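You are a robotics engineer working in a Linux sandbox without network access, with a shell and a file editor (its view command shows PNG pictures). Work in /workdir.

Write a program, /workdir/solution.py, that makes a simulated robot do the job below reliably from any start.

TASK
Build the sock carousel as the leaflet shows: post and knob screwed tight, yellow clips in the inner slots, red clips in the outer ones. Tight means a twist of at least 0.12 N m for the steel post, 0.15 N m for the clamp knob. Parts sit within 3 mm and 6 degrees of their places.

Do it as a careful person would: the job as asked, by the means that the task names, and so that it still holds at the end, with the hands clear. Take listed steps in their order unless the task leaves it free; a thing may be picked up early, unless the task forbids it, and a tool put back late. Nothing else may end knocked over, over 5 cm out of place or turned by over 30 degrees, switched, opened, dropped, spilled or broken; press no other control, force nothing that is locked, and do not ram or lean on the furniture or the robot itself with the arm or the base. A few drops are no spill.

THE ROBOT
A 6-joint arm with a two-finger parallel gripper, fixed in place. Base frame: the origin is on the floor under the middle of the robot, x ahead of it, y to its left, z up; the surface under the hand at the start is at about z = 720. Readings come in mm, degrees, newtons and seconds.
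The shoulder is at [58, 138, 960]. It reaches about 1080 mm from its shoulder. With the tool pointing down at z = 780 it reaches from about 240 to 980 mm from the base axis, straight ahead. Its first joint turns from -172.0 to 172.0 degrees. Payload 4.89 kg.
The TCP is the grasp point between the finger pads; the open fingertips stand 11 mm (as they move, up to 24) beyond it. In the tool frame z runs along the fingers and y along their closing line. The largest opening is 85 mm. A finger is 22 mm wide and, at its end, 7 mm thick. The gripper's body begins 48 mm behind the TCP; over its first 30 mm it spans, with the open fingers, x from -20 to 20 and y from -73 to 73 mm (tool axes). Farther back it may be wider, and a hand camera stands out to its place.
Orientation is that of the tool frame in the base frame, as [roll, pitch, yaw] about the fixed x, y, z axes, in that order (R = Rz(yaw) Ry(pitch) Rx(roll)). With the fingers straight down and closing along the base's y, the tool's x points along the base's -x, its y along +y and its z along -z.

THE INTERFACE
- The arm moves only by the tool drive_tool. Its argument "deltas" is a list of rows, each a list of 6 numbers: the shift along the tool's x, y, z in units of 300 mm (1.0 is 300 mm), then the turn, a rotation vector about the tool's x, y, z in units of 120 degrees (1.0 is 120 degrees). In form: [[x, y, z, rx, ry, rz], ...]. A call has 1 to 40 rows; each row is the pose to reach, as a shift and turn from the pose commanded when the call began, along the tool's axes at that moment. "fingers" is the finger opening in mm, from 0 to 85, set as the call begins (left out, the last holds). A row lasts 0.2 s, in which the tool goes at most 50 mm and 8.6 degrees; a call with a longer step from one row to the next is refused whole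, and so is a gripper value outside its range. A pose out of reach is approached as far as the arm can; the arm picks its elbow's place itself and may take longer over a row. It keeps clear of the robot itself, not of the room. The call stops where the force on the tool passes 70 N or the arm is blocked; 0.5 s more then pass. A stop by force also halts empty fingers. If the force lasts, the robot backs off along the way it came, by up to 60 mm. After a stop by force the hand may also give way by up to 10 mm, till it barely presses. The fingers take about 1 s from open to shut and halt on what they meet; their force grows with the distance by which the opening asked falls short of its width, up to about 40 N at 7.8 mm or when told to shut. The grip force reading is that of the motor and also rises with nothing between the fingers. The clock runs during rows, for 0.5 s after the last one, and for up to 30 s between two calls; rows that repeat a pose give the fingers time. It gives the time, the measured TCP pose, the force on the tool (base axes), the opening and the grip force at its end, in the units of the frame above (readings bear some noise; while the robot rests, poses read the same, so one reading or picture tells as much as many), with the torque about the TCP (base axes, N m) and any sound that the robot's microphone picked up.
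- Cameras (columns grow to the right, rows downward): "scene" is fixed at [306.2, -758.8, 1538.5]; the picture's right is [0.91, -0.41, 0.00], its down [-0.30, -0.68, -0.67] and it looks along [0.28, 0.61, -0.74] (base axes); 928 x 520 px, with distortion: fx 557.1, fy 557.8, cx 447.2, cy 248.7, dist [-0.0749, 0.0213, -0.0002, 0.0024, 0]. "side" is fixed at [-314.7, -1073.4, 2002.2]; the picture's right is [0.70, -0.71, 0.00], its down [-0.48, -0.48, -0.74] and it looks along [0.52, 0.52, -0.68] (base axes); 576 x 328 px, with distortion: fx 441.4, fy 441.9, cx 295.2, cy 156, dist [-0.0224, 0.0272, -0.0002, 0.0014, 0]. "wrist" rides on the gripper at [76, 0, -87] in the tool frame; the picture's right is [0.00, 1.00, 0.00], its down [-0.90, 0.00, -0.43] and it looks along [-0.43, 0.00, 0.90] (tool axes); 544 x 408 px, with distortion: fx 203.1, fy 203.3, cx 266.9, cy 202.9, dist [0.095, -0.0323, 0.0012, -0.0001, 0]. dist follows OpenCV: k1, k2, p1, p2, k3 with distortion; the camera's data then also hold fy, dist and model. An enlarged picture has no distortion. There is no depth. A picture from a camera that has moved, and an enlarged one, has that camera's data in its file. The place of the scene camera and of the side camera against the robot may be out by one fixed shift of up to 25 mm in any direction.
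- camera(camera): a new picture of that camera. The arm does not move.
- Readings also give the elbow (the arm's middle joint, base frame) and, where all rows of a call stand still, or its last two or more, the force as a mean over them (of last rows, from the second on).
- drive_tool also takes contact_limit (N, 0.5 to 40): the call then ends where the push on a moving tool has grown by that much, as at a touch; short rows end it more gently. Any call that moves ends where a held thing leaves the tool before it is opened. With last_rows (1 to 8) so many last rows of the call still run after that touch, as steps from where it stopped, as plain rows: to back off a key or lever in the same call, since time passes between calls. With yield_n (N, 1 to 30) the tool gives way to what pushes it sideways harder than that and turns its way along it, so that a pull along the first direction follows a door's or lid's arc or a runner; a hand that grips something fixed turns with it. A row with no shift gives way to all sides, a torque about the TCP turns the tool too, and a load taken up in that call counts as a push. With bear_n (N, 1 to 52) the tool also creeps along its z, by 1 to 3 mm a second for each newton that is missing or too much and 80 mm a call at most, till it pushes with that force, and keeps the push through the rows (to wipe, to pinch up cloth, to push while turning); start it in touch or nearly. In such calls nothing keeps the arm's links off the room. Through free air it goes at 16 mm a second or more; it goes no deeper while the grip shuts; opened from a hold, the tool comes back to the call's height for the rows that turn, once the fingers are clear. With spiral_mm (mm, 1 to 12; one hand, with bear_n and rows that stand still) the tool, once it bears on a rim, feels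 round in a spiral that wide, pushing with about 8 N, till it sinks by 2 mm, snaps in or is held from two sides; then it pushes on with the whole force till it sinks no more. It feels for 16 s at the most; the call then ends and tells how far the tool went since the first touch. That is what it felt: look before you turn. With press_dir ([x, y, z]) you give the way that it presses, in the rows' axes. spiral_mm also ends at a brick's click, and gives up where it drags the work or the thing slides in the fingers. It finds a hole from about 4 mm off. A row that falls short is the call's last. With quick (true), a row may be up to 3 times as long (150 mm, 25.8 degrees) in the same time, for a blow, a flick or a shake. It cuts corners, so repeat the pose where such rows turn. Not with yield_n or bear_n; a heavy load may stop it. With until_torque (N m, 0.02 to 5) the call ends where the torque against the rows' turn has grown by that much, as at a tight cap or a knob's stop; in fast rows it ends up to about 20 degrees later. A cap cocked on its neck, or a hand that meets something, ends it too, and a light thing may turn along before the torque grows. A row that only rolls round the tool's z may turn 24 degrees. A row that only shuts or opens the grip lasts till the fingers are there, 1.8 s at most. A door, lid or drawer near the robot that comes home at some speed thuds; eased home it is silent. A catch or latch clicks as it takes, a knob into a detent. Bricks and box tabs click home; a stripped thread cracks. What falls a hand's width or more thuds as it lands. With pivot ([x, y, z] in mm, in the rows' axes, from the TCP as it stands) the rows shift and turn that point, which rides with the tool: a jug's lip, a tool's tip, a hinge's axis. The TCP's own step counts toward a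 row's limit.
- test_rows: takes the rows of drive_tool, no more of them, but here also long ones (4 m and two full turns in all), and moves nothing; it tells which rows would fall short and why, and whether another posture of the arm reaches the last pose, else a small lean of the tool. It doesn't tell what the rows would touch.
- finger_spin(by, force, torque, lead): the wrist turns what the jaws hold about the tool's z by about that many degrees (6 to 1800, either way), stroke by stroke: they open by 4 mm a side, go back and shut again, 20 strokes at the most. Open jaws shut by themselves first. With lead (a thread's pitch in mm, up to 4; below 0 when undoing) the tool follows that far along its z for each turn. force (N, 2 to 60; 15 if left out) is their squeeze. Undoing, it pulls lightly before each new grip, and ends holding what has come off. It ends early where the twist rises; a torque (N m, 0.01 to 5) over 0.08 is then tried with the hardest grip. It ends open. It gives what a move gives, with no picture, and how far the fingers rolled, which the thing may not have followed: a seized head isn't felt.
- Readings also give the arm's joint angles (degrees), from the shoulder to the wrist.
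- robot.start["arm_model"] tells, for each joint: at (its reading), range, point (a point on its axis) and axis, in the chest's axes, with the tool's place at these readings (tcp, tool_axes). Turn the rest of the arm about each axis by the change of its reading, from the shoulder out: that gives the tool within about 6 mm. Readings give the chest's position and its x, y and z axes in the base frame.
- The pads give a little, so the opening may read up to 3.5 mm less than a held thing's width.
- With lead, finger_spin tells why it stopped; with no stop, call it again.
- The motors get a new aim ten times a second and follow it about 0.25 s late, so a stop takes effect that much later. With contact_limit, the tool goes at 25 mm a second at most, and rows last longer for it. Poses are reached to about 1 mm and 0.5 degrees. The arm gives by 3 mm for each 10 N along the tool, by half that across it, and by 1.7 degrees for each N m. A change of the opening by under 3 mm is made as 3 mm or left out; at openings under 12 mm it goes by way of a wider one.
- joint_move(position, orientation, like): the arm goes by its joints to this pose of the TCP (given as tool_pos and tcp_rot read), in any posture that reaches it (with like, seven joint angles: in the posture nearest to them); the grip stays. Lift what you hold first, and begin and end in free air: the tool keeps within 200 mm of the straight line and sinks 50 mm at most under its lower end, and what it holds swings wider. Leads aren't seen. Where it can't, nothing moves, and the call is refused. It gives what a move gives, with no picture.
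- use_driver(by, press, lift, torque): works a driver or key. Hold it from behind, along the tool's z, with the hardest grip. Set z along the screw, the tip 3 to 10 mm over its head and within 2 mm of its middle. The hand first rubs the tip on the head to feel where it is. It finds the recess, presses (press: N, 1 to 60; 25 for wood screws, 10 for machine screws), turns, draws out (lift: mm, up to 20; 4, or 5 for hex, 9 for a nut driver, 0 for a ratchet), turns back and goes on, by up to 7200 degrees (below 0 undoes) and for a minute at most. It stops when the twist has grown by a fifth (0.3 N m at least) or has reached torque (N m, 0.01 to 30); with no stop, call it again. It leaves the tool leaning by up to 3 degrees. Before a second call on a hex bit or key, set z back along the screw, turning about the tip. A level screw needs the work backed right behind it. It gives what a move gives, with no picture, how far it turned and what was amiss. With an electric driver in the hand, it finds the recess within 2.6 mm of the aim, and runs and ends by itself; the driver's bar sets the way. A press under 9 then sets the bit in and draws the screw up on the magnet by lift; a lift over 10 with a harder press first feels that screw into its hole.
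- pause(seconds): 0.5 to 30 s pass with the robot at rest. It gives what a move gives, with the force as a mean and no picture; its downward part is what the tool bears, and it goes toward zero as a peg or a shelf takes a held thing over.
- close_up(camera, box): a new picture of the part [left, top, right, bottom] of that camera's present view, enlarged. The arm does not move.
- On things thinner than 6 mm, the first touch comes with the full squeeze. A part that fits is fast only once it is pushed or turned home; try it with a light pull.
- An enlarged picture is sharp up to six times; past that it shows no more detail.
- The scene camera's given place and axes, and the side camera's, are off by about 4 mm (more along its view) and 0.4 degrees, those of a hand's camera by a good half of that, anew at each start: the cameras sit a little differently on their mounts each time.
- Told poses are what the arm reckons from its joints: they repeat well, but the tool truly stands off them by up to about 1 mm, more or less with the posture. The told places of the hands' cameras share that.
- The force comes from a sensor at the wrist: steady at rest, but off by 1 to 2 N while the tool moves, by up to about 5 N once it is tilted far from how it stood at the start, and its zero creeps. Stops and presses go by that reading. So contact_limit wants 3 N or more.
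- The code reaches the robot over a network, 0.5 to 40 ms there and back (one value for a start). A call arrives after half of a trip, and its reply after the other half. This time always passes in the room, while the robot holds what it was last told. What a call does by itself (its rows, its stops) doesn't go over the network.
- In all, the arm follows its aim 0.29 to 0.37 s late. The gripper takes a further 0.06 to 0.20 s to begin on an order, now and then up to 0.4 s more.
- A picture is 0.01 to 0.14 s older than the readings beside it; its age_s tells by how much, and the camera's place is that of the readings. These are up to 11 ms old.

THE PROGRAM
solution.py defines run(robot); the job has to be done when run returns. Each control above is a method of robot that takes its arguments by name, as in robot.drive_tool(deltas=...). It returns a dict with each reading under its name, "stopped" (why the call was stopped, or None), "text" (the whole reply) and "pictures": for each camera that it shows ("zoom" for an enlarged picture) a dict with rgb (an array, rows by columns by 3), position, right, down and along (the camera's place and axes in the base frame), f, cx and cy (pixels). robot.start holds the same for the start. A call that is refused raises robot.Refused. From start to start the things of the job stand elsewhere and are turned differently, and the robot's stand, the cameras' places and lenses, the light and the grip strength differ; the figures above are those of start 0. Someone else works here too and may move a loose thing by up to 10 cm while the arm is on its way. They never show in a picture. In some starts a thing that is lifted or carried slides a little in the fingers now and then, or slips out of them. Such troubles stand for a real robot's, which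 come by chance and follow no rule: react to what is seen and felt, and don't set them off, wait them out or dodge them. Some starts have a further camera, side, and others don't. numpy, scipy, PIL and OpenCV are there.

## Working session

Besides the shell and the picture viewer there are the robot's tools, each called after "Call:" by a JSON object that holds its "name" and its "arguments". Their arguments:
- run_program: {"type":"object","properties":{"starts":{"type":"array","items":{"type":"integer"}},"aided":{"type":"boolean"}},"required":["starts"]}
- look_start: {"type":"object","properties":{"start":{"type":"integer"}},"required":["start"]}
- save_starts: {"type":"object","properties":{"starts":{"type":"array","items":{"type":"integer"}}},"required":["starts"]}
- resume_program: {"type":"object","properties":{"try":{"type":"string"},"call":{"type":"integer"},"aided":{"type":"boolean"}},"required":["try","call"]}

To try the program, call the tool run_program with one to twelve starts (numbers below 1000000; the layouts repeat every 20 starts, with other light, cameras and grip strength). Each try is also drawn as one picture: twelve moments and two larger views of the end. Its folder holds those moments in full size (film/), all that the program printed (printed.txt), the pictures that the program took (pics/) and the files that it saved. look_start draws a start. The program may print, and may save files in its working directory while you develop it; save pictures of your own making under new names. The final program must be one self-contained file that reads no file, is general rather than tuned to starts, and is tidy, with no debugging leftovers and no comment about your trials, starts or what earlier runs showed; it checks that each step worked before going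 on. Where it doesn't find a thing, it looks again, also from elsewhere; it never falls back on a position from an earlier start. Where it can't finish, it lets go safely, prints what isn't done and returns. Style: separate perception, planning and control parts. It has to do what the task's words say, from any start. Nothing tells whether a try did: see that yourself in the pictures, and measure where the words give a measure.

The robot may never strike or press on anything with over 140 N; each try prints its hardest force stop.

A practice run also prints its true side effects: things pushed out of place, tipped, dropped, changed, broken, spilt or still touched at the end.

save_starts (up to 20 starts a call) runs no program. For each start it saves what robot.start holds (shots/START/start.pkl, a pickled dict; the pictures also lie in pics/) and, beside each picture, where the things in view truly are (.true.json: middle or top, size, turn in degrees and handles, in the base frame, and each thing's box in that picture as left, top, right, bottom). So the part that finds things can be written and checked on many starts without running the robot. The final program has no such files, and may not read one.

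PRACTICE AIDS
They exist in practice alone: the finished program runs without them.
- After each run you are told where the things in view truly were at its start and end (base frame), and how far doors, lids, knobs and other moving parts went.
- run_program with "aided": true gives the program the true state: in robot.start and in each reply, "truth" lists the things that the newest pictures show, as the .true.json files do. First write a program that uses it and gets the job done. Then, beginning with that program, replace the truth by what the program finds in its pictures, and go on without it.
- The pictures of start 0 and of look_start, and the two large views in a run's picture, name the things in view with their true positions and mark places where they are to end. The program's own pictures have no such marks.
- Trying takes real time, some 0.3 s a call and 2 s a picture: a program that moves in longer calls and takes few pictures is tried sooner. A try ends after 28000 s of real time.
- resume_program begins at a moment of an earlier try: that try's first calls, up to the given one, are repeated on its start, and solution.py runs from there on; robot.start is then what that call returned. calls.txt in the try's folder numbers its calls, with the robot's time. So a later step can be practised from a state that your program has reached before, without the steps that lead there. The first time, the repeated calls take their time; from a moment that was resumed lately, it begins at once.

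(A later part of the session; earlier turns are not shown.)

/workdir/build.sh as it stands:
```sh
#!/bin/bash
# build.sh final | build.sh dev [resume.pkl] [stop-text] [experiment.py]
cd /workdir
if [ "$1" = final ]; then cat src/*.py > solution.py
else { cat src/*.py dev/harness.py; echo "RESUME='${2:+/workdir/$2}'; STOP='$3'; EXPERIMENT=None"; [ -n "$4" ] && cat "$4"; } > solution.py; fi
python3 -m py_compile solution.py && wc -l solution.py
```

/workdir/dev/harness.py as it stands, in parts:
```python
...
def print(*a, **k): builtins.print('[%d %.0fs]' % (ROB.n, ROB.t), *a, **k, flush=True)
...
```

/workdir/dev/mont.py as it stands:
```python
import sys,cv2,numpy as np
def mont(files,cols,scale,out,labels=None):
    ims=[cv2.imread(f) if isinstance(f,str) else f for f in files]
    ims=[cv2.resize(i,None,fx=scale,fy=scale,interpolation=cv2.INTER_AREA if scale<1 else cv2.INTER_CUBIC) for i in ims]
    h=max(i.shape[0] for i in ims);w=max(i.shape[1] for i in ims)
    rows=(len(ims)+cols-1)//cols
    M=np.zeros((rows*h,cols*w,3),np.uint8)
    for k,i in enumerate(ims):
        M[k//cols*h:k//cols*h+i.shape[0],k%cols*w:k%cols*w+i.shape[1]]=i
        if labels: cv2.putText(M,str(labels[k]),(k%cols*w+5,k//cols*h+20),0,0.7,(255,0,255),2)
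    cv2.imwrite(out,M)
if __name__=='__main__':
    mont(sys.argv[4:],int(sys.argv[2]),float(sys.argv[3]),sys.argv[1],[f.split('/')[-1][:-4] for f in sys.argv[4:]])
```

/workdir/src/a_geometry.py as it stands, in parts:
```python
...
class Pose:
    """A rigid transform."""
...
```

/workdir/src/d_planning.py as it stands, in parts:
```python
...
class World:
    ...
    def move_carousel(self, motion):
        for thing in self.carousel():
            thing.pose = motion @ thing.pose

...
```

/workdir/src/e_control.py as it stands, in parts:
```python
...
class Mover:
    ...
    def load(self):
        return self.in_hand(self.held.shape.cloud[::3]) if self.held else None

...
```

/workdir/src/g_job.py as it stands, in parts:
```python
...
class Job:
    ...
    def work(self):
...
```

```bash
cd /workdir && cat src/g_job.py dev/harness.py dev/lib.py dev/t_plan.py dev/t_survey.py
```

```text
# ======================================================================================
# The job
# ======================================================================================
Joint = collections.namedtuple("Joint", "rise play aside push")
Joint.__doc__ = """How a part goes in: how deep, how far short of that it may come to rest, how far to one side
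it waits while its place is looked at, and the force that ends the push."""
JOINTS = {POST: Joint(12, 8, 35, 5), HUB: Joint(64, 2.5, 38, 8), ARM: Joint(26, 2.5, 20, 4),
          COVER: Joint(22, 2.5, 36, 6), KNOB: Joint(12, 9.5, 25, 5),
          YELLOW_CLIP: Joint(64, 2.5, 14, 5), RED_CLIP: Joint(64, 2.5, 14, 5)}
TIGHT = 0.26        # N m


class Job:
    """The steps of the leaflet, each checked before the next."""
    MOST_TROUBLES = 8

    def __init__(self, robot):
        self.hand, self.world = Hand(robot, Lens()), World(Reach(robot.start))
        self.mover = Mover(self.hand, self.world)
        self.scout = Scout(self.mover)
        self.tight, self.home = set(), None

    def next_step(self):
        """What is to be done next, as a name and a call; None when all is done."""
        for shape, count in PARTS.items():
            if len(self.world.all(shape, fitted=True)) < count:
                return f"fit the {shape.name}", lambda: self.fit_part(shape)
            if shape in (POST, KNOB) and shape not in self.tight:
                return f"screw the {shape.name} tight", lambda: self.screw(shape)
        return None

    def build(self):
        self.scout.survey(first=True)
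        self.work()

    def work(self):
        troubles = 0
        while (step := self.next_step()) and troubles < self.MOST_TROUBLES:
            try:
                if troubles:
                    self.recover(troubles)
                self.next_step()[1]()
                troubles = 0
                print("done:", step[0])
            except Trouble as trouble:
                troubles += 1
                print(f"trouble ({step[0]}): {trouble}")

    def recover(self, troubles):
        if self.mover.held and troubles > 1:
            self.put_down(self.home)
        self.scout.survey()

    # ---------------------------------------------------------------- fitting one part
    def goals(self, shape):
        """The poses in which a part can go onto the carousel as it stands."""
        world = self.world
        if shape is ARM:
            goals = [world.all(HUB, fitted=True)[0].pose @ pocket for pocket in POCKETS]
        elif shape in CLIP_SLOTS:
            goals = [arm.pose @ upright(CLIP_SLOTS[shape] * X, turn)
                     for arm in world.all(ARM, fitted=True) for turn in (0, 180)]
        else:
            axis = (world.all(POST, fitted=True) or world.all(FOOT))[0].pose.p * (1, 1, 0)
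            height = world.level + {POST: POST_SEAT, HUB: HUB_SEAT, COVER: COVER_SEAT, KNOB: KNOB_SEAT}[shape]
            ahead = world.reach.roll(Pose(axis + height * Z, pointing_down(0)))
            goals = [upright(axis + height * Z, ahead + yaw) for yaw in range(0, 360, shape.period or 15)]
        taken = [thing.pose.p for thing in world.all(shape, fitted=True)]
        return [goal for goal in goals if all(np.linalg.norm(goal.p - p) > 11 for p in taken)]

    def fit_part(self, shape):
        if not self.mover.held:
            self.make_room(shape)
        for _ in range(4):
            if not self.mover.held:
                route = self.fetch(shape)
                if not route.final:
                    self.put_down(route.goal)
                    continue
            return self.seat()
        raise Trouble(f"the {shape.name} can't be gripped the right way")

    def fetch(self, shape):
        """Picks up a loose part by a grip that suits its next stop."""
        world, mover, rise = self.world, self.mover, JOINTS[shape].rise
        foot = world.all(FOOT)[0].pose.p
        for thing in sorted(world.all(shape, fitted=False), key=lambda thing: np.linalg.norm(thing.middle - foot)):
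            for _ in range(4):
                route, planned = world.route(thing, self.goals(shape), rise), thing.pose
                if route is None:
                    break
                mover.travel(planned @ route.grip.tool @ Pose(-HOVER * Z), route.opening)
                self.scout.sight(thing)
                tool = thing.pose @ route.grip.tool
                if (max(tool.apart(planned @ route.grip.tool)) < 7
                        and world.obstacles(thing).clearance(tool, route.opening) > 0):
                    self.lift(thing, route.grip, tool)
                    return route
        raise Trouble(f"no {shape.name} can be picked up")

    def lift(self, thing, grip, tool):
        self.mover.take(thing, grip, tool)
        self.world.things.remove(thing)
        self.home, force = thing.pose, self.hand.force
        self.hand.move(self.hand.tool.shifted(40 * Z), step=20)
        self.mover.check_hold()
        if np.linalg.norm(self.hand.force - force) > 12:
            print("heavy", self.hand.force, force)

    def put_down(self, pose):
        """Sets the thing in hand down in a pose."""
        mover, thing = self.mover, self.mover.held
        mover.travel(pose.shifted(40 * Z) @ mover.in_hand.inv())
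        self.scout.sight_in_hand(self.hand.view(self.hand.tool(mover.in_hand(thing.shape.corners))))
        self.hand.move(pose.shifted(12 * Z) @ mover.in_hand.inv())
        self.hand.move(pose.shifted(-2.5 * Z) @ mover.in_hand.inv(), step=2, contact_limit=3)
        mover.check_hold()
        self.world.things.append(mover.release())

    def choose_goal(self, shape):
        """The goal that suits the way the part lies in the hand."""
        joint, mover, obstacles = JOINTS[shape], self.mover, self.world.obstacles()
        best = np.inf, None
        for goal in self.goals(shape):
            tool = goal @ mover.in_hand.inv()
            cost = float(awkwardness(self.world.reach, tool.p[None], tool.R[None], joint.rise)[0])
            if cost < best[0] and min(obstacles.clearance(tool @ Pose(-back * Z), mover.grip.width + 8)
                                      for back in (0, 25, HOVER)) > -1:
                best = cost, goal
        if best[1] is None:
            raise Trouble(f"the {shape.name} can't be fitted as it is held")
        return best[1]

    def aim(self, shape, goal):
        """Measures the part in hand and its place in one picture, and gives the goal as it is seen."""
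        world, scout = self.world, self.scout
        target = {POST: FOOT, HUB: POST, COVER: POST, KNOB: POST, ARM: HUB}.get(shape, ARM)
        target = min(world.all(target, fitted=True), key=lambda thing: np.linalg.norm(thing.middle - goal.p))
        mouth = goal(box(-25, 25, -25, 25, 0, 0) + (JOINTS[shape].rise + shape.corners[:, 2].min()) * Z)
        around = world.all(FOOT)[0].pose(FOOT.corners) if shape in (POST, KNOB) else mouth
        view = self.hand.view(np.vstack([self.hand.tool(self.mover.in_hand(shape.corners)), mouth, around]), 6)
        scout.sight_in_hand(view)
        if shape in (POST, KNOB):
            scout.sight_foot(view, 0.0 if shape is POST else 1.5)
        else:
            slack = {POST: (2, 2, 0.5, 0.2, 0.2, 0), HUB: (1, 1, 0.5, 1, 1, 5), ARM: (1.5, 1.5, 0.7, 0.5, 0.5, 2)}
            fit = scout.sight_fitted(view, target, slack[target.shape], 0.3)
            if fit is None:
                raise Trouble(f"the {target.shape.name} is not where it was")
            world.settle(target, fit.pose)
        return min(self.goals(shape), key=lambda other: sum(other.apart(goal)))

    def seat(self):
        """Puts the part in hand into its place, lets go and checks it."""
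        hand, mover = self.hand, self.mover
        shape = mover.held.shape
        joint, goal = JOINTS[shape], self.choose_goal(shape)

        def tool_at(height):
            return goal @ Pose(height * Z) @ mover.in_hand.inv()

        def height_now():
            return (goal.inv() @ hand.tool @ mover.in_hand).p[2]

        for attempt in range(4):
            waiting = tool_at(joint.rise + 24)
            mover.travel(waiting.shifted(joint.aside * unit((goal.p - waiting(HAND_CAMERA.p)) * (1, 1, 0))))
            goal = self.aim(shape, goal)
            hand.move(tool_at(joint.rise + 14), tool_at(joint.rise + 8), step=15)
            hand.move(tool_at(joint.rise + 6), tool_at(-2), step=5, contact_limit=joint.push)
            mover.check_hold()
            if height_now() > joint.play and (attempt or shape.period in (0, 72)):
                hand.feel_in(-goal.R[:, 2], 3, 9)
                mover.check_hold()
            if height_now() < joint.play:
                break
            hand.move(hand.tool.shifted((joint.rise + 24 - height_now()) * goal.R[:, 2]), step=15)
        else:
            raise Trouble(f"the {shape.name} does not go in")
        thing = mover.release()
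        self.world.things.append(thing)
        thing.pose = goal.shifted(max((thing.pose.p - goal.p)[2], 0) * Z) if shape in (POST, KNOB) else goal
        self.confirm(thing)

    def confirm(self, thing):
        """Checks with a picture that a part sits where it was put."""
        corners = thing.pose((POST_TOP if thing.shape is POST else thing.shape).corners)
        fit = self.scout.sight_fitted(self.hand.view(corners), thing, (2, 2, 2, 2, 2, 3 * bool(thing.shape.period)), 0.35)
        if fit is None or np.linalg.norm(fit.middle - thing.pose(fit.shape.centre)) > 6:
            raise Trouble(f"the {thing.shape.name} is not seen in its place")
        thing.fitted = True
        if thing.shape is ARM:
            thing.pose = fit.pose

    # ---------------------------------------------------------------- screwing
    def screw(self, shape):
        """Runs the post or the knob down its thread, stroke by stroke, and tightens it."""
        hand, mover, reach = self.hand, self.mover, self.world.reach
        thing = self.world.all(shape, fitted=True)[0]
        width, height = (22, POST_LENGTH + PALM + 2) if shape is POST else (32.5, 3.5 + finger_tip(32.5))
        seat, opening = self.world.level + (POST_SEAT if shape is POST else KNOB_SEAT), width + 9

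        def hold_pose(roll):
            return reach.rolled(Pose(thing.pose.p + height * Z, pointing_down(0)), roll)

        mover.travel(hold_pose(-162).shifted(45 * Z), opening)
        hand.move(hold_pose(-162), step=5, contact_limit=4)
        for stroke in range(14):
            if abs(hand.set_fingers(0) - width) > 3:
                hand.set_fingers(opening)
                mover.back_off()
                raise Trouble(f"the fingers did not get hold of the {shape.name}")
            before = reach.roll(hand.tool)
            sink = min(THREAD_LEAD * (162 - before) / 360, max(thing.pose.p[2] - seat, 0))
            met = not hand.roll(162 - before, sink, until_torque=0.13)
            turned = reach.roll(hand.tool) - before
            thing.pose = thing.pose.shifted(-sink * turned / (162 - before) * Z)
            print("stroke", stroke, turned, hand.torque, hand.force, hand.tool.p, thing.pose.p[2] - seat)
            hand.set_fingers(opening)
            if met and self.tighten(width, opening, hold_pose):
                self.tight.add(shape)
                break
            hand.roll(-162 - reach.roll(hand.tool))
        mover.back_off()
        if shape not in self.tight:
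            raise Trouble(f"the {shape.name} does not come tight")
        thing.pose.p[2] = seat
        if shape is KNOB:
            self.find_turn()

    def tighten(self, width, opening, hold_pose):
        """A slow last turn from a fresh grip; tells whether the twist rose as far as it should."""
        hand, reach = self.hand, self.world.reach
        if reach.roll(hand.tool) > 90:
            hand.roll(-108)
        rest = hand.torque[2]
        hand.set_fingers(0)
        before = reach.roll(hand.tool)
        met = not hand.roll(70, step=2, until_torque=TIGHT)
        twist_now = hand.torque[2] - rest
        print("tighten", met, reach.roll(hand.tool) - before, twist_now)
        hand.set_fingers(opening)
        return met

    def find_turn(self):
        hub = self.world.all(HUB, fitted=True)[0]
        self.mover.travel(self.world.viewpoint(hub.middle, 330, self.hand.tool, 85), 85)
        if not self.scout.find_turn([self.mover.view()]):
            raise Trouble("the arms are not seen")

    # ---------------------------------------------------------------- moving the carousel
    def make_room(self, shape):
        pass


def run(robot):
    Job(robot).build()


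# ---- dev harness (not in the final build)
import pickle, time, os, sys, builtins
np.set_printoptions(precision=2, suppress=True, linewidth=220)
SHAPES = {k: v for k, v in list(globals().items()) if isinstance(v, Shape)}
class Counting:
    def __init__(s, robot, n=0): s._r = robot; s.start = robot.start; s.Refused = robot.Refused; s.n = n; s.t = robot.start.get('time_s', 0); s.last = robot.start
    def __getattr__(s, k):
        f = getattr(s._r, k)
        def call(**kw):
            s.n += 1; r = f(**kw)
            if 'time_s' in r: s.t = r['time_s']; s.last = r
            if r.get('stopped'): print('   stop:', r['stopped'][:110])
            return r
        return call
ROB = None
def print(*a, **k): builtins.print('[%d %.0fs]' % (ROB.n, ROB.t), *a, **k, flush=True)
def fp(p): return '%s yaw %.1f tilt %.1f' % (p.p.round(1), p.yaw, p.tilt)
_fit = Fit.__init__; FITS = []
def _fit_init(self, shape, guess, *a, **k):
    _fit(self, shape, guess, *a, **k); self.guess = guess; FITS.append(self); del FITS[:-12]
Fit.__init__ = _fit_init
def overlay(name, fits):
    v = fits[-1].views[-1]; im = np.clip(v.smooth, 0, 255).astype(np.uint8)[:, :, ::-1].copy()
    for f in fits:
        if f.views[-1] is v:
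            e = f.found[-1]
            for p, m in zip(e.pixels, e.matched): cv2.circle(im, tuple(np.round(p * 16).astype(int)), 14, (255, 0, 0) if m else (255, 0, 255), -1, shift=4)
    cv2.imwrite('o%04d_%s.jpg' % (ROB.n, name), im)
def traced(cls, name, show=True):
    f = getattr(cls, name)
    def g(self, *a, **k):
        FITS.clear()
        try: return f(self, *a, **k)
        finally:
            if FITS:
                best = {}
                for x in FITS:
                    if x.shape not in best or x.support > best[x.shape].support: best[x.shape] = x
                for x in best.values(): print('  ', name, x.shape.name, 'sup %.2f n%d' % (x.support, x.seen), 'moved', x.moved[:6], 'tries', sum(y.shape is x.shape for y in FITS))
                overlay(name, list(best.values()))
    setattr(cls, name, g)
traced(Scout, 'sight'); traced(Job, 'aim'); traced(Job, 'confirm'); traced(Scout, 'find_turn'); traced(Scout, 'calibrate')
_route = World.route
def route(self, thing, goals, rise):
    t = time.process_time(); r = _route(self, thing, goals, rise)
    if r is None: print('   route', thing.shape.name, fp(thing.pose), None, '%.1fs' % (time.process_time() - t))
    else:
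        a, b = thing.pose @ r.grip.tool, r.goal @ r.grip.held
        print('   route', thing.shape.name, fp(thing.pose), 'cost %.1f' % r.cost, 'at', r.grip.tool.p.round(), 'lean %.0f/%.0f j6 %.0f/%.0f' % (180 - a.tilt, 180 - b.tilt, self.reach.roll(a), self.reach.roll(b)), 'open', r.opening, '' if r.final else 'VIA ' + fp(r.goal), '%.1fs' % (time.process_time() - t))
    return r
World.route = route
_move = Hand.move
def move(self, *goals, **k):
    r = _move(self, *goals, **k)
    if 'contact_limit' in k or os.environ.get('ALLMOVES'): print('   move err', self.tool.p - goals[-1].p, 'F', self.force, 'gap', self.gap)
    return r
Hand.move = move
_feel = Hand.feel_in
def feel(self, *a):
    p = self.tool.p; _feel(self, *a); print('   SPIRAL', self.tool.p - p, self.force, ROB.last['text'][:200].replace('\n', ' '))
Hand.feel_in = feel
_stock = Scout.take_stock
def stock(self, *a, **k):
    t = time.process_time(); r = _stock(self, *a, **k)
    print('   stock', r, dict(collections.Counter(t.shape.name for t in self.world.things if not t.fitted)), '%.1fs' % (time.process_time() - t), 'corr', self.lens.correction.p, rotation_vector(self.lens.correction.R)); return r
Scout.take_stock = stock
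class Pk(pickle.Pickler):
    def persistent_id(s, o):
        if isinstance(o, Shape): return next(k for k, v in SHAPES.items() if v is o)
        if o is ROB: return 'ROB'
        if isinstance(o, type) and o.__name__ in globals() and globals()[o.__name__] is o: return 'cls:' + o.__name__
class Un(pickle.Unpickler):
    def persistent_load(s, k): return ROB if k == 'ROB' else globals()[k[4:]] if k.startswith('cls:') else SHAPES[k]
_next = Job.next_step; SAVED = set()
def next_step(self):
    if ROB.n not in SAVED:
        SAVED.add(ROB.n); self.hand.camera = {k: (v if k != 'rgb' else np.zeros(v.shape[:2] + (0,))) for k, v in self.hand.camera.items()}
        with open('ck%04d.pkl' % ROB.n, 'wb') as f: Pk(f).dump(self)
    r = _next(self)
    if r and STOP and STOP in r[0]: return None
    return r
Job.next_step = next_step
def run(robot):
    global ROB
    if RESUME:
        ROB = Counting(robot, int(RESUME[-8:-4])); job = Un(open(RESUME, 'rb')).load()
        EXPERIMENT(job) if EXPERIMENT else job.work()
    else:
        ROB = Counting(robot); Job(ROB).build()
import glob,sys,json,time,pickle
sys.path.insert(0,'/workdir/dev')
exec(''.join(open(f).read() for f in sorted(glob.glob('/workdir/src/*.py'))))
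from cam import load
from mont import mont
np.set_printoptions(precision=2,suppress=True,linewidth=200)
def viewf(f,lens,gap=85):
    d=load(f); v=View(d,lens,Pose(),gap)
    # tool pose is not in the picture's data: put the hand far away unless known
    v.tool=Pose(v.told.p+[0,0,500],pointing_down(0)); return v
def draw(view,edges_list,scale=2,crop=True):
    im=cv2.resize(np.clip(view.smooth,0,255).astype(np.uint8)[:,:,::-1],None,fx=scale,fy=scale,interpolation=cv2.INTER_CUBIC)
    P=[]
    for e in edges_list:
        for p,m in zip(e.pixels,e.matched):
            cv2.circle(im,tuple(np.round(((p+.5)*scale-.5)*16).astype(int)),int(10*scale),(255,0,0) if m else (255,0,255),-1,shift=4)
        P+=list(e.pixels)
    if crop and len(P):
        P=np.array(P);lo=np.maximum(P.min(0)*scale-25,0).astype(int);hi=(P.max(0)*scale+25).astype(int); im=im[lo[1]:hi[1],lo[0]:hi[0]]
    return im
exec(open('/workdir/dev/lib.py').read())
for sh in (FOOT,POST,HUB,COVER,KNOB,ARM,YELLOW_CLIP):
    t=time.time(); print(sh.name,len(grips_of(sh)[0]),len(sh.cloud),'%.1fs'%(time.time()-t))
class R: pass
for k in map(int,sys.argv[1:]):
    rob=R(); rob.start=pickle.load(open(f'/workdir/shots/{k}/start.pkl','rb'))
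    job=Job(rob); w=job.world
    vs=[viewf(f,job.hand.lens) for f in sorted(glob.glob(f'/workdir/runs/008_start{k}/pics/*zoom.png'))]
    job.hand.lens.balance(vs); t=time.time(); print('start',k,job.scout.take_stock(vs,True),'%.1fs'%(time.time()-t),'foot r',np.hypot(*w.all(FOOT)[0].pose.p[:2]).round())
    for sh,n in PARTS.items():
        foot=w.all(FOOT)[0].pose.p
        for th in sorted(w.all(sh,False),key=lambda t:np.linalg.norm(t.middle-foot)):
            t=time.time(); goals=job.goals(sh); r=w.route(th,goals,JOINTS[sh].rise)
            if r is None: print('  ',sh.name,'NONE r=%.0f'%np.hypot(*th.middle[:2]),'%.1fs'%(time.time()-t)); th.pose=goals[0]
            else:
                a,b=th.pose@r.grip.tool,r.goal@r.grip.held
                if r.cost>4 or not r.final or time.time()-t>1: print('  ',sh.name,'r=%.0f'%np.hypot(*th.middle[:2]),'cost %.1f'%r.cost,r.grip.tool.p.round(),'lean %.0f/%.0f j6 %.0f/%.0f'%(180-a.tilt,180-b.tilt,w.reach.roll(a),w.reach.roll(b)),r.opening,'' if r.final else 'VIA tilt %.0f'%r.goal.tilt,'%.1fs'%(time.time()-t))
                th.pose=r.goal if r.final else goals[0]
            th.fitted=True
exec(open('/workdir/dev/lib.py').read())
ims=[]
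for k in map(int,sys.argv[1:]):
    t0=time.time()
    lens=Lens(); vs=[viewf(f,lens) for f in sorted(glob.glob(f'/workdir/runs/008_start{k}/pics/*zoom.png'))]
    lens.balance(vs); plan=Plan(vs,720,(780,-130),760); table=plan.table(); ok=plan.within(table,30)
    truth=json.load(open(f'/workdir/runs/008_start{k}/truth.json'))
    im=np.dstack([np.nan_to_num(plan.map(c,h)) for c,h in (('white',20),('wood',30),('teal',20))]); im=(im*160+np.nan_to_num(plan.map('table',0))[...,None]*50).astype(np.uint8)
    def px(P): return np.round((P[:,:2]-plan.grid[0,0])/plan.CELL).astype(np.int32)
    cv2.polylines(im,[px(table)],True,(255,255,255))
    lf=plan.leaflet(table)
    if lf is not None:
        cv2.polylines(im,[cv2.convexHull(px(lf(LEAFLET.corners)))],True,(0,255,255))
        ok&=~plan.within(cv2.convexHull(lf(box(0,600,-330,330,0,1))[:,:2].astype(np.float32))[:,0],0)
    print('start',k,'tone %.1f'%lens.table_tone,'%.1fs'%(time.time()-t0))
    known=[]
    for sh,n in ((FOOT,1),(HUB,1),(KNOB,1),(ARM,5),(COVER,1),(YELLOW_CLIP,5),(RED_CLIP,5),(TRAY,1),(RACK,2),(STAND,1)):
        t0=time.time()
        rests=sh.rests if sh is ARM else [IN_RACK] if 'clip' in sh.name else sh.rests[:1]
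        fs=detect(plan,sh,rests,ok,n,known,0.15); s=''; known+=[Thing(sh,f.pose) for f in fs]
        for f in fs:
            c=f.pose(sh.centre); t=min(truth,key=lambda t:np.linalg.norm(c-t['centre'])); d=np.linalg.norm(c-t['centre'])
            s+=' [%.2f'%f.support+(' d%.0f'%d if d<30 else '')+(' y%.0f t%.0f'%(wrap(f.pose.yaw-t['yaw']-18*(sh is HUB),sh.period),f.pose.tilt-t['tilt']) if d<30 and sh.period and sh.colour!='wood' else '')+']'
            for so in sh.solids: cv2.polylines(im,[cv2.convexHull(px(f.pose(so)))],True,(255,255,255))
        print('  ',sh.name,s,'%.1fs'%(time.time()-t0))
    ims.append(im[:,100:-60])
mont(ims,4,1,'/tmp/v/a.png',sys.argv[1:])
```

View /workdir/start0/pics/000_scene.png

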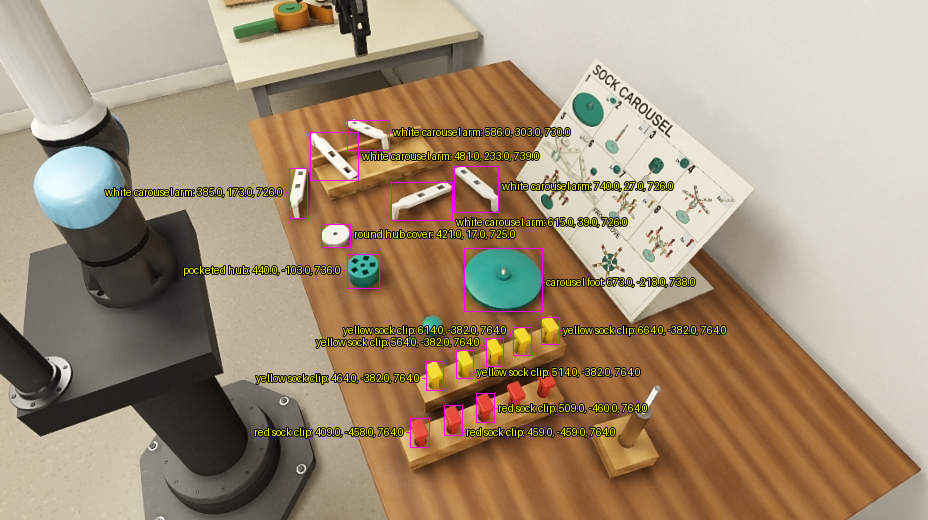

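Call:
{"name": "run_program", "arguments": {"starts": [17]}}

```text
start 17: the program ran to its end; ended at 158 s after 69 calls; force stops 0; side effects: none; picture: runs/010_start17/film.png
truly, at the start (base frame, mm): carousel foot middle [726.0, -104.0, 738.0], turned -177.0 degrees; pocketed hub middle [550.0, 63.0, 736.0], turned 63.0 degrees; white carousel arm middle [799.0, 68.0, 726.0], turned -49.0 degrees; white carousel arm middle [564.0, 271.0, 742.0], turned -92.0 degrees; white carousel arm middle [489.0, 257.0, 742.0], turned -88.0 degrees; white carousel arm middle [634.0, 314.0, 742.0], turned 106.0 degrees; white carousel arm middle [829.0, 286.0, 726.0], turned -149.0 degrees; round hub cover middle [757.0, -224.0, 725.0], turned 176.0 degrees; yellow sock clip middle [512.0, -323.0, 764.0], turned -91.0 degrees; yellow sock clip middle [562.0, -324.0, 764.0], turned -91.0 degrees; yellow sock clip middle [612.0, -325.0, 764.0], turned -91.0 degrees; yellow sock clip middle [662.0, -326.0, 764.0], turned -91.0 degrees; yellow sock clip middle [712.0, -328.0, 764.0], turned -91.0 degrees; red sock clip middle [573.0, -394.0, 764.0], turned -90.0 degrees; red sock clip middle [623.0, -393.0, 764.0], turned -90.0 degrees; red sock clip middle [673.0, -393.0, 764.0], turned -90.0 degrees
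truly, at the end (base frame, mm): carousel foot middle [726.0, -104.0, 738.0], turned -177.0 degrees; pocketed hub middle [726.0, -104.0, 880.0], turned 34.0 degrees; white carousel arm middle [799.0, 68.0, 726.0], turned -49.0 degrees; white carousel arm middle [564.0, 271.0, 742.0], turned -92.0 degrees; white carousel arm middle [489.0, 257.0, 742.0], turned -88.0 degrees; white carousel arm middle [634.0, 314.0, 742.0], turned 106.0 degrees; white carousel arm middle [829.0, 286.0, 726.0], turned -149.0 degrees; round hub cover middle [757.0, -224.0, 725.0], turned 176.0 degrees; yellow sock clip middle [512.0, -323.0, 764.0], turned -91.0 degrees; yellow sock clip middle [562.0, -324.0, 764.0], turned -91.0 degrees; yellow sock clip middle [612.0, -325.0, 764.0], turned -91.0 degrees; yellow sock clip middle [662.0, -326.0, 764.0], turned -91.0 degrees; yellow sock clip middle [712.0, -328.0, 764.0], turned -91.0 degrees; red sock clip middle [573.0, -394.0, 764.0], turned -90.0 degrees; red sock clip middle [623.0, -393.0, 764.0], turned -90.0 degrees; red sock clip middle [673.0, -393.0, 764.0], turned -90.0 degrees
r': 1, 'knob': 1, 'yellow clip': 5, 'red clip': 5} 8.3s corr [-0.6  -1.97 -1.82] [-0.01 -0.13 -0.04]
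[20 42s]    route post [ 785.  -511.5  724.9] yaw 0.0 tilt 0.1 cost 0.9 at [ -2.   2. 162.] lean 15/15 j6 1/0 open 22  0.1s
[22 55s]    sight post's top sup 0.94 n150 moved [ 1.35 -0.69 -2.09 -0.09 -0.15 -0.  ] tries 1
[23 59s]    move err [0.07 0.18 0.66] F [-0.8 -0.1  0.2] gap 22.4
[27 66s]    aim post sup 0.59 n72 moved [ 0.38 -0.18  0.47  0.08  0.01 -0.  ] tries 1
[27 66s]    aim foot sup 0.98 n122 moved [ 0.   -0.33 -1.04  0.01  0.03 -0.  ] tries 1
[29 69s]    stop: stopped in row 7: the force on the tool changed by as much as was asked; the commanded pose now lies on the ro
[29 69s]    move err [-0.66  0.35  4.3 ] F [-0.7 -0.2  0.3] gap 7.3
[32 72s]    confirm post's top sup 0.96 n166 moved [ 0.57 -0.02 -0.3  -0.03 -0.06 -0.  ] tries 1
[32 72s] done: fit the post
[34 81s]    move err [ 0.09 -0.57  0.19] F [0.1 0.3 0.4] gap 31.7
[36 86s] stroke 0 323.4878334049417 [ 0.13 -0.05  0.02] [2.3 2.5 2.8] [ 726.1 -104.4  884.7] 1.190587927678962
[40 96s] stroke 1 324.5903990137412 [ 0.18 -0.08  0.02] [2.2 1.9 0.4] [ 726.  -104.4  883. ] 0.0635379311034967
[44 106s] stroke 2 324.61626865410506 [-0.06  0.09  0.02] [2.7 2.3 0.2] [ 726.1 -104.5  881.5] -7.152249349928752e-05
[48 116s] stroke 3 323.9740379768267 [ 0.13 -0.1   0.02] [2.3 1.8 0.1] [ 725.8 -104.4  881.7] -7.152249349928752e-05
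[52 124s]    stop: stopped in row 9: the torque grew by the amount asked; the commanded pose is now the measured one
[52 124s] stroke 4 140.2268599634586 [-0.21 -0.02 -0.04] [1.8 1.8 0. ] [ 726.1 -104.   882.6] -7.152249349928752e-05
[55 133s]    stop: stopped in row 17: the torque grew by the amount asked; the commanded pose is now the measured one
[55 133s] tighten True 29.960593970791273 -0.22999999999999998
[57 136s] done: screw the post tight
[57 136s]    route hub [549.5  63.7 717.6] yaw 8.7 tilt 0.0 cost 0.3 at [ 0.  0. 29.] lean 0/0 j6 -2/15 open 72  0.1s
[59 138s]    sight hub sup 0.99 n462 moved [-0.23  0.06 -0.61  0.06  0.01  0.15] tries 1
[60 142s]    move err [0.35 0.54 0.16] F [ 0.3  0.  -0.2] gap 71.9
[64 150s]    aim hub sup 0.99 n356 moved [ 0.38 -0.43 -0.09  0.13 -0.38  0.39] tries 1
[64 150s]    aim post's top sup 0.90 n47 moved [-0.56  0.83 -0.13 -0.05 -0.08  0.  ] tries 1
[66 155s]    move err [ 0.14 -0.26  0.82] F [ 0.4  0.6 -0.3] gap 57.6
[69 158s]    confirm hub sup 0.89 n482 moved [ 0.38  0.25 -2.91  0.05 -0.06  0.19] tries 1
[69 158s] done: fit the hub
```

```bash
cd /workdir && head -20 runs/010_start17/printed.txt; ls runs/010_start17; cat dev/mont.py; python3 - <<'E'
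import sys,glob,cv2
sys.path.insert(0,'dev')
from mont import mont
fs=sorted(glob.glob('runs/010_start17/o*.jpg'))
mont([cv2.imread(f) for f in fs],4,0.8,'/tmp/v/a.png',[f.split('/')[-1] for f in fs])
E
```

```text
[12 17s]    stock True {'leaflet': 1, 'tray': 1, 'rack': 2, 'stand': 1, 'post': 1, 'hub': 1, 'arm': 5, 'cover': 1, 'knob': 1, 'yellow clip': 5, 'red clip': 5} 9.7s corr [0. 0. 0.] [0. 0. 0.]
[20 42s]    calibrate hub sup 0.98 n1779 moved [-3.12 -1.89  1.36 -0.02 -0.06  0.06] tries 1
[20 42s]    stock True {'leaflet': 1, 'tray': 1, 'rack': 2, 'stand': 1, 'post': 1, 'hub': 1, 'arm': 5, 'cover': 1, 'knob': 1, 'yellow clip': 5, 'red clip': 5} 8.3s corr [-0.6  -1.97 -1.82] [-0.01 -0.13 -0.04]
[20 42s]    route post [ 785.  -511.5  724.9] yaw 0.0 tilt 0.1 cost 0.9 at [ -2.   2. 162.] lean 15/15 j6 1/0 open 22  0.1s
[22 55s]    sight post's top sup 0.94 n150 moved [ 1.35 -0.69 -2.09 -0.09 -0.15 -0.  ] tries 1
[23 59s]    move err [0.07 0.18 0.66] F [-0.8 -0.1  0.2] gap 22.4
[27 66s]    aim post sup 0.59 n72 moved [ 0.38 -0.18  0.47  0.08  0.01 -0.  ] tries 1
[27 66s]    aim foot sup 0.98 n122 moved [ 0.   -0.33 -1.04  0.01  0.03 -0.  ] tries 1
[29 69s]    stop: stopped in row 7: the force on the tool changed by as much as was asked; the commanded pose now lies on the ro
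[29 69s]    move err [-0.66  0.35  4.3 ] F [-0.7 -0.2  0.3] gap 7.3
[32 72s]    confirm post's top sup 0.96 n166 moved [ 0.57 -0.02 -0.3  -0.03 -0.06 -0.  ] tries 1
[32 72s] done: fit the post
[34 81s]    move err [ 0.09 -0.57  0.19] F [0.1 0.3 0.4] gap 31.7
[36 86s] stroke 0 323.4878334049417 [ 0.13 -0.05  0.02] [2.3 2.5 2.8] [ 726.1 -104.4  884.7] 1.190587927678962
[40 96s] stroke 1 324.5903990137412 [ 0.18 -0.08  0.02] [2.2 1.9 0.4] [ 726.  -104.4  883. ] 0.0635379311034967
[44 106s] stroke 2 324.61626865410506 [-0.06  0.09  0.02] [2.7 2.3 0.2] [ 726.1 -104.5  881.5] -7.152249349928752e-05
[48 116s] stroke 3 323.9740379768267 [ 0.13 -0.1   0.02] [2.3 1.8 0.1] [ 725.8 -104.4  881.7] -7.152249349928752e-05
[52 124s]    stop: stopped in row 9: the torque grew by the amount asked; the commanded pose is now the measured one
[52 124s] stroke 4 140.2268599634586 [-0.21 -0.02 -0.04] [1.8 1.8 0. ] [ 726.1 -104.   882.6] -7.152249349928752e-05
[55 133s]    stop: stopped in row 17: the torque grew by the amount asked; the commanded pose is now the measured one
calls.txt
ck0020.pkl
ck0032.pkl
ck0057.pkl
ck0069.pkl
film
film.png
o0020_calibrate.jpg
o0022_sight.jpg
o0027_aim.jpg
o0032_confirm.jpg
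o0059_sight.jpg
o0064_aim.jpg
o0069_confirm.jpg
pics
printed.txt
solution.py
import sys,cv2,numpy as np
def mont(files,cols,scale,out,labels=None):
    ims=[cv2.imread(f) if isinstance(f,str) else f for f in files]
    ims=[cv2.resize(i,None,fx=scale,fy=scale,interpolation=cv2.INTER_AREA if scale<1 else cv2.INTER_CUBIC) for i in ims]
    h=max(i.shape[0] for i in ims);w=max(i.shape[1] for i in ims)
    rows=(len(ims)+cols-1)//cols
    M=np.zeros((rows*h,cols*w,3),np.uint8)
    for k,i in enumerate(ims):
        M[k//cols*h:k//cols*h+i.shape[0],k%cols*w:k%cols*w+i.shape[1]]=i
        if labels: cv2.putText(M,str(labels[k]),(k%cols*w+5,k//cols*h+20),0,0.7,(255,0,255),2)
    cv2.imwrite(out,M)
if __name__=='__main__':
    mont(sys.argv[4:],int(sys.argv[2]),float(sys.argv[3]),sys.argv[1],[f.split('/')[-1][:-4] for f in sys.argv[4:]])
```

View /tmp/v/a.png

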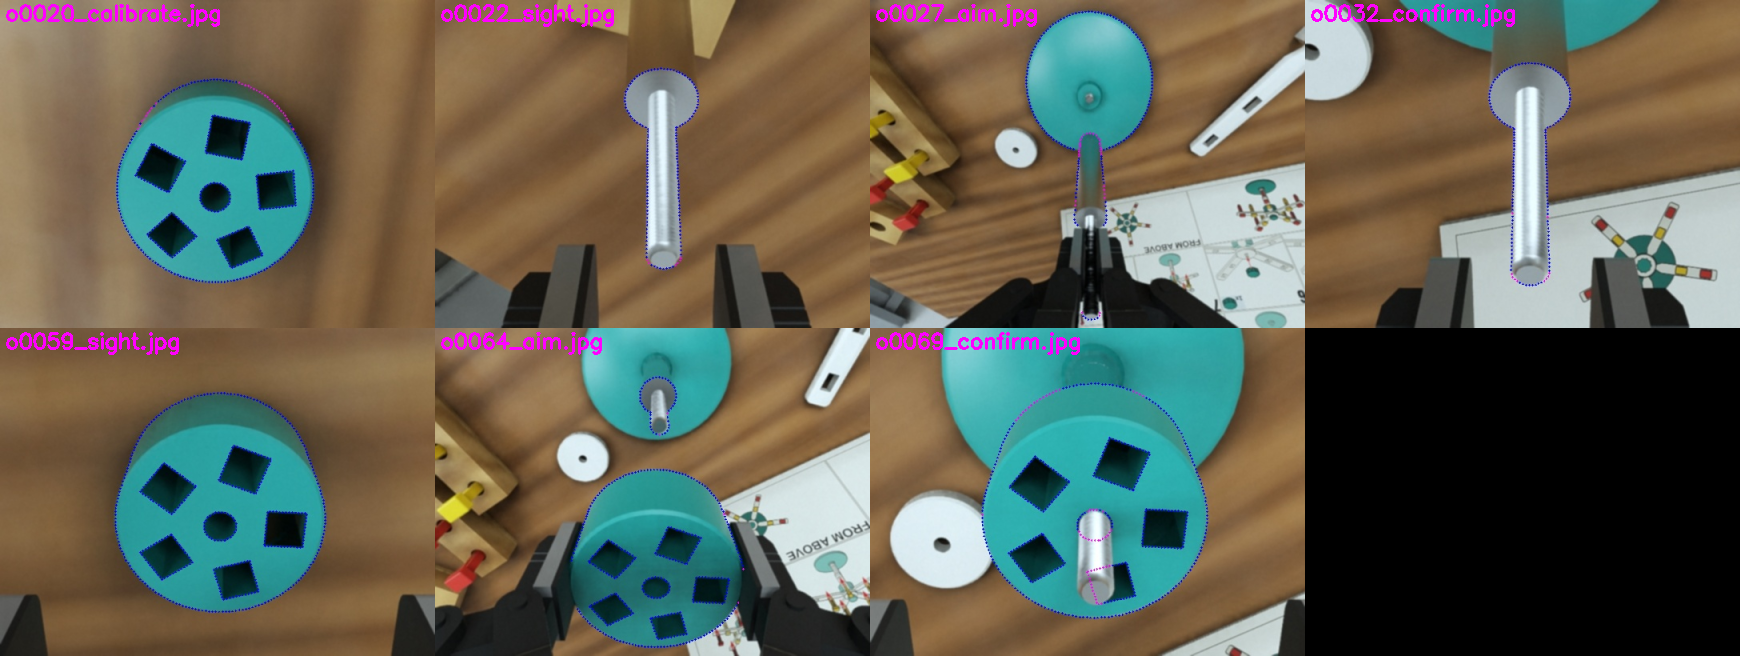

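```bash
cd /workdir && python3 - <<'E'
import json,glob
for k in range(20):
    f=glob.glob(f'shots/{k}/pics/*scene.true.json') or glob.glob(f'shots/{k}/**/*scene*.true.json',recursive=True)
    t=json.load(open(f[0]))
    t=t if isinstance(t,list) else t.get('things',t)
    print(k,[ (x.get('centre') or x.get('middle'))[2] for x in t if 'foot' in x['name'] or 'cover' in x['name']],end='; ')
E
cat > exp/lvl.py <<'E'
def EXPERIMENT(job):
    job.world.level = 717.5; job.world.move_carousel(Pose(-2.5*Z)); job.work()
E
./build.sh dev runs/010_start17/ck0069.pkl "" exp/lvl.py
```

```text
0 [738.0, 725.0]; 1 [738.0, 725.0]; 2 [738.0, 725.0]; 3 [738.0, 725.0]; 4 [738.0, 725.0]; 5 [738.0, 725.0]; 6 [738.0, 725.0]; 7 [738.0, 725.0]; 8 [738.0, 725.0]; 9 [738.0, 725.0]; 10 [738.0, 725.0]; 11 [738.0, 725.0]; 12 [738.0, 725.0]; 13 [738.0, 725.0]; 14 [738.0, 725.0]; 15 [738.0, 725.0]; 16 [738.0, 725.0]; 17 [738.0, 725.0]; 18 [738.0, 725.0]; 19 [738.0, 725.0]; 1729 solution.py
```

Call:
{"name": "resume_program", "arguments": {"try": "010_start17", "call": 69}}

```text
start 17: the program ran to its end; ended at 613 s after 149 calls; force stops 0; side effects: none; picture: runs/011_start17/film.png
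truly, at the start (base frame, mm): carousel foot middle [726.0, -104.0, 738.0], turned -177.0 degrees; pocketed hub middle [550.0, 63.0, 736.0], turned 63.0 degrees; white carousel arm middle [799.0, 68.0, 726.0], turned -49.0 degrees; white carousel arm middle [564.0, 271.0, 742.0], turned -92.0 degrees; white carousel arm middle [489.0, 257.0, 742.0], turned -88.0 degrees; white carousel arm middle [634.0, 314.0, 742.0], turned 106.0 degrees; white carousel arm middle [829.0, 286.0, 726.0], turned -149.0 degrees; round hub cover middle [757.0, -224.0, 725.0], turned 176.0 degrees; yellow sock clip middle [512.0, -323.0, 764.0], turned -91.0 degrees; yellow sock clip middle [562.0, -324.0, 764.0], turned -91.0 degrees; yellow sock clip middle [612.0, -325.0, 764.0], turned -91.0 degrees; yellow sock clip middle [662.0, -326.0, 764.0], turned -91.0 degrees; yellow sock clip middle [712.0, -328.0, 764.0], turned -91.0 degrees; red sock clip middle [573.0, -394.0, 764.0], turned -90.0 degrees; red sock clip middle [623.0, -393.0, 764.0], turned -90.0 degrees; red sock clip middle [673.0, -393.0, 764.0], turned -90.0 degrees
truly, at the end (base frame, mm): carousel foot middle [726.0, -104.0, 738.0], turned -177.0 degrees; pocketed hub middle [726.0, -103.0, 880.0], turned 33.0 degrees; white carousel arm middle [809.0, -135.0, 887.0], turned -21.0 degrees; white carousel arm middle [781.0, -34.0, 887.0], turned 51.0 degrees; white carousel arm middle [641.0, -127.0, 887.0], turned -165.0 degrees; white carousel arm middle [677.0, -29.0, 887.0], turned 123.0 degrees; white carousel arm middle [722.0, -192.0, 887.0], turned -93.0 degrees; round hub cover middle [757.0, -224.0, 725.0], turned 176.0 degrees; yellow sock clip middle [512.0, -323.0, 764.0], turned -91.0 degrees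; yellow sock clip middle [562.0, -324.0, 764.0], turned -91.0 degrees; yellow sock clip middle [612.0, -325.0, 764.0], turned -91.0 degrees; yellow sock clip middle [662.0, -326.0, 764.0], turned -91.0 degrees; yellow sock clip middle [712.0, -328.0, 764.0], turned -91.0 degrees; red sock clip middle [573.0, -394.0, 764.0], turned -90.0 degrees; red sock clip middle [623.0, -393.0, 764.0], turned -90.0 degrees; red sock clip middle [673.0, -393.0, 764.0], turned -90.0 degrees
6s]    confirm arm sup 0.99 n327 moved [ 0.81 -0.11  0.13  0.32  1.64 -0.06] tries 1
[134 276s] done: fit the arm
[134 276s]    route cover [ 756.8 -224.2  719.6] yaw 3.3 tilt 0.0 None 120.9s
[134 276s] trouble (fit the cover): no cover can be picked up
[146 328s]    stock True {'leaflet': 1, 'tray': 1, 'rack': 2, 'stand': 1, 'cover': 1, 'knob': 1, 'yellow clip': 5, 'red clip': 5} 6.5s corr [-0.6  -1.97 -1.82] [-0.01 -0.13 -0.04]
[146 328s]    route cover [ 757.  -224.9  717.3] yaw -2.7 tilt 0.0 None 121.8s
[146 328s] trouble (fit the cover): no cover can be picked up
[158 375s]    stock True {'leaflet': 1, 'tray': 1, 'rack': 2, 'stand': 1, 'cover': 1, 'knob': 1, 'yellow clip': 5, 'red clip': 5} 6.1s corr [-0.6  -1.97 -1.82] [-0.01 -0.13 -0.04]
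[158 375s]    route cover [ 756.7 -224.4  717.2] yaw -2.2 tilt 0.0 None 123.7s
[158 375s] trouble (fit the cover): no cover can be picked up
[170 423s]    stock True {'leaflet': 1, 'tray': 1, 'rack': 2, 'stand': 1, 'cover': 1, 'knob': 1, 'yellow clip': 5, 'red clip': 5} 6.4s corr [-0.6  -1.97 -1.82] [-0.01 -0.13 -0.04]
[170 423s]    route cover [ 757.  -224.7  717.3] yaw -1.5 tilt 0.0 None 122.9s
[170 423s] trouble (fit the cover): no cover can be picked up
[182 471s]    stock True {'leaflet': 1, 'tray': 1, 'rack': 2, 'stand': 1, 'cover': 1, 'knob': 1, 'yellow clip': 5, 'red clip': 5} 6.4s corr [-0.6  -1.97 -1.82] [-0.01 -0.13 -0.04]
[182 471s]    route cover [ 756.9 -224.6  717.3] yaw -1.2 tilt 0.0 None 122.3s
[182 471s] trouble (fit the cover): no cover can be picked up
[194 518s]    stock True {'leaflet': 1, 'tray': 1, 'rack': 2, 'stand': 1, 'cover': 1, 'knob': 1, 'yellow clip': 5, 'red clip': 5} 6.5s corr [-0.6  -1.97 -1.82] [-0.01 -0.13 -0.04]
[194 518s]    route cover [ 756.5 -224.7  717.4] yaw 0.3 tilt 0.0 None 119.0s
[194 518s] trouble (fit the cover): no cover can be picked up
[206 566s]    stock True {'leaflet': 1, 'tray': 1, 'rack': 2, 'stand': 1, 'cover': 1, 'knob': 1, 'yellow clip': 5, 'red clip': 5} 6.6s corr [-0.6  -1.97 -1.82] [-0.01 -0.13 -0.04]
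[206 566s]    route cover [ 756.8 -224.5  717.2] yaw -3.2 tilt 0.0 None 120.6s
[206 566s] trouble (fit the cover): no cover can be picked up
[218 613s]    stock True {'leaflet': 1, 'tray': 1, 'rack': 2, 'stand': 1, 'cover': 1, 'knob': 1, 'yellow clip': 5, 'red clip': 5} 6.1s corr [-0.6  -1.97 -1.82] [-0.01 -0.13 -0.04]
[218 613s]    route cover [ 756.9 -224.6  717.2] yaw -2.6 tilt 0.0 None 123.8s
[218 613s] trouble (fit the cover): no cover can be picked up
```

```bash
cd /workdir && cat > dev/ov.py <<'E'
import sys,glob,cv2
sys.path.insert(0,'/workdir/dev')
from mont import mont
# ov.py run lo hi [pattern] [cols] [scale]
d=glob.glob('/workdir/runs/'+sys.argv[1]+'*')[0]; lo,hi=int(sys.argv[2]),int(sys.argv[3]); pat=sys.argv[4] if len(sys.argv)>4 else ''
fs=[f for f in sorted(glob.glob(d+'/o*.jpg')) if lo<=int(f.split('/')[-1][1:5])<=hi and pat in f.split('/')[-1]]
mont([cv2.imread(f) for f in fs],int(sys.argv[5]) if len(sys.argv)>5 else min(4,len(fs)),float(sys.argv[6]) if len(sys.argv)>6 else 0.7,'/tmp/v/a.png',[f.split('/')[-1][1:-4] for f in fs])
print(len(fs))
E
head -48 runs/011_start17/printed.txt | cut -c1-190; python3 dev/ov.py 011 0 140 "" 5 0.65
```

```text
[69 158s]    route arm [756.6 118.7 751.6] yaw -50.2 tilt 8.8 cost 0.3 at [32.  0. 11.] lean 4/5 j6 46/-0 open 38  2.2s
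[71 164s]    sight arm sup 0.99 n332 moved [-1.2   0.03  0.73  0.52  2.01  0.76] tries 1
[72 167s]    move err [0.29 0.34 0.4 ] F [0.4 0.7 0.1] gap 38.5
[76 173s]    aim arm sup 0.73 n136 moved [ 0.44 -0.06  0.39 -0.14  1.02 -0.15] tries 8
[76 173s]    aim hub sup 0.88 n187 moved [ 0.04 -0.07 -0.21 -0.06  0.24  0.25] tries 1
[78 177s]    stop: stopped in row 9: the force on the tool changed by as much as was asked; the commanded pose now lies on the ro
[78 177s]    move err [ 0.11 -0.27  3.91] F [0.4 0.6 0.7] gap 24.0
[81 180s]    confirm arm sup 0.83 n301 moved [ 1.37 -0.59 -0.37  0.19  0.63 -0.28] tries 1
[81 180s] done: fit the arm
[81 180s]    route arm [885.7 319.5 754.6] yaw -149.4 tilt 9.6 cost 3.3 at [32.  0. 11.] lean 5/5 j6 161/69 open 38  0.0s
[83 184s]    sight arm sup 0.97 n332 moved [ 0.32  0.57 -1.45  0.4   1.07 -0.  ] tries 1
[84 188s]    move err [ 0.15 -0.33  0.04] F [0.5 0.3 0. ] gap 38.7
[88 196s]    aim arm sup 0.96 n138 moved [ 0.56 -0.71  0.82  0.1   0.28 -0.02] tries 1
[88 196s]    aim hub sup 0.71 n185 moved [ 0.61 -0.5  -0.02  0.25  0.91 -0.35] tries 1
[90 200s]    stop: stopped in row 9: the force on the tool changed by as much as was asked; the commanded pose now lies on the ro
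[90 200s]    move err [-0.2   0.29  3.07] F [0.5 0.7 1.2] gap 24.0
[93 203s]    confirm arm sup 0.98 n284 moved [ 0.66 -0.32  0.7  -0.3   3.04 -0.26] tries 1
[93 203s] done: fit the arm
[93 203s]    route arm [564.6 340.7 760.8] yaw -90.8 tilt 2.4 cost 2.5 at [33.  0. 16.] lean 2/1 j6 108/-68 open 38  0.2s
[95 206s]    sight arm sup 0.98 n343 moved [ 0.52 -0.13 -0.27  0.29 -2.03 -0.66] tries 1
[96 210s]    move err [0.44 0.17 0.09] F [0.  0.5 0.2] gap 36.3
[100 218s]    aim arm sup 0.95 n140 moved [ 0.63  0.93  0.11  0.1  -0.55 -0.17] tries 1
[100 218s]    aim hub sup 0.61 n174 moved [-0.29  0.01  0.05  0.08 -0.04 -0.2 ] tries 1
[102 222s]    stop: stopped in row 9: the force on the tool changed by as much as was asked; the commanded pose now lies on the ro
[102 222s]    move err [-0.14 -0.33  3.13] F [-0.2  0.3  1.4] gap 24.0
[105 225s]    confirm arm sup 0.98 n321 moved [0.85 0.16 1.28 0.4  1.24 0.13] tries 1
[105 225s] done: fit the arm
[105 225s]    route arm [652.2 247.3 760.5] yaw 105.7 tilt 1.7 cost 2.0 at [33.  0. 11.] lean 2/1 j6 -91/-141 open 38  0.0s
[107 228s]    sight arm sup 0.99 n339 moved [-0.98  0.3  -0.55  0.02  0.25  0.07] tries 1
[108 232s]    move err [-0.18 -0.51 -0.65] F [-0.4  0.5  0.2] gap 38.7
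[112 238s]    aim arm sup 0.96 n131 moved [-0.3   0.92 -0.5   0.05  0.96 -0.39] tries 1
[112 238s]    aim hub sup 0.57 n172 moved [-0.1   0.3   0.02 -0.01  0.18  0.14] tries 1
[114 241s]    stop: stopped in row 9: the force on the tool changed by as much as was asked; the commanded pose now lies on the ro
[114 241s]    move err [0.12 0.08 3.68] F [0.8 0.  1.1] gap 24.0
[117 244s]    confirm arm sup 0.99 n333 moved [ 1.51 -0.29 -0.09  0.42  1.26  0.15] tries 1
[117 244s] done: fit the arm
[117 244s]    route arm [487.1 327.2 759.6] yaw -88.3 tilt 1.2 cost 3.3 at [35.  0. 16.] lean 6/4 j6 105/140 open 38  0.3s
[119 252s]    sight arm sup 0.98 n343 moved [ 0.03 -0.17 -0.32  0.4  -0.71 -0.12] tries 1
[120 256s]    move err [-0.44 -0.42  0.01] F [ 0.9  0.7 -0.2] gap 36.3
[124 263s]    aim arm sup 0.94 n128 moved [-0.26 -0.28 -0.07  0.    2.43 -0.15] tries 1
[124 263s]    aim hub sup 0.41 n156 moved [-0.35  0.74 -0.26 -0.24 -0.33 -0.18] tries 2
[126 266s]    stop: stopped in row 4: the force on the tool changed by as much as was asked; the commanded pose now lies on the ro
[126 266s]    move err [ 0.78  0.54 28.98] F [ 2.   0.2 -0.6] gap 24.0
[129 269s]    aim arm sup 0.96 n130 moved [-0.6   0.22  0.99 -0.09 -1.7  -0.03] tries 1
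[129 269s]    aim hub sup 0.44 n162 moved [ 0.2  -0.1  -0.01  0.02  0.13  0.22] tries 2
[131 273s]    stop: stopped in row 9: the force on the tool changed by as much as was asked; the commanded pose now lies on the ro
[131 273s]    move err [0.35 0.08 2.8 ] F [-0.4  0.   0.5] gap 24.0
[134 276s]    confirm arm sup 0.99 n327 moved [ 0.81 -0.11  0.13  0.32  1.64 -0.06] tries 1
16
```

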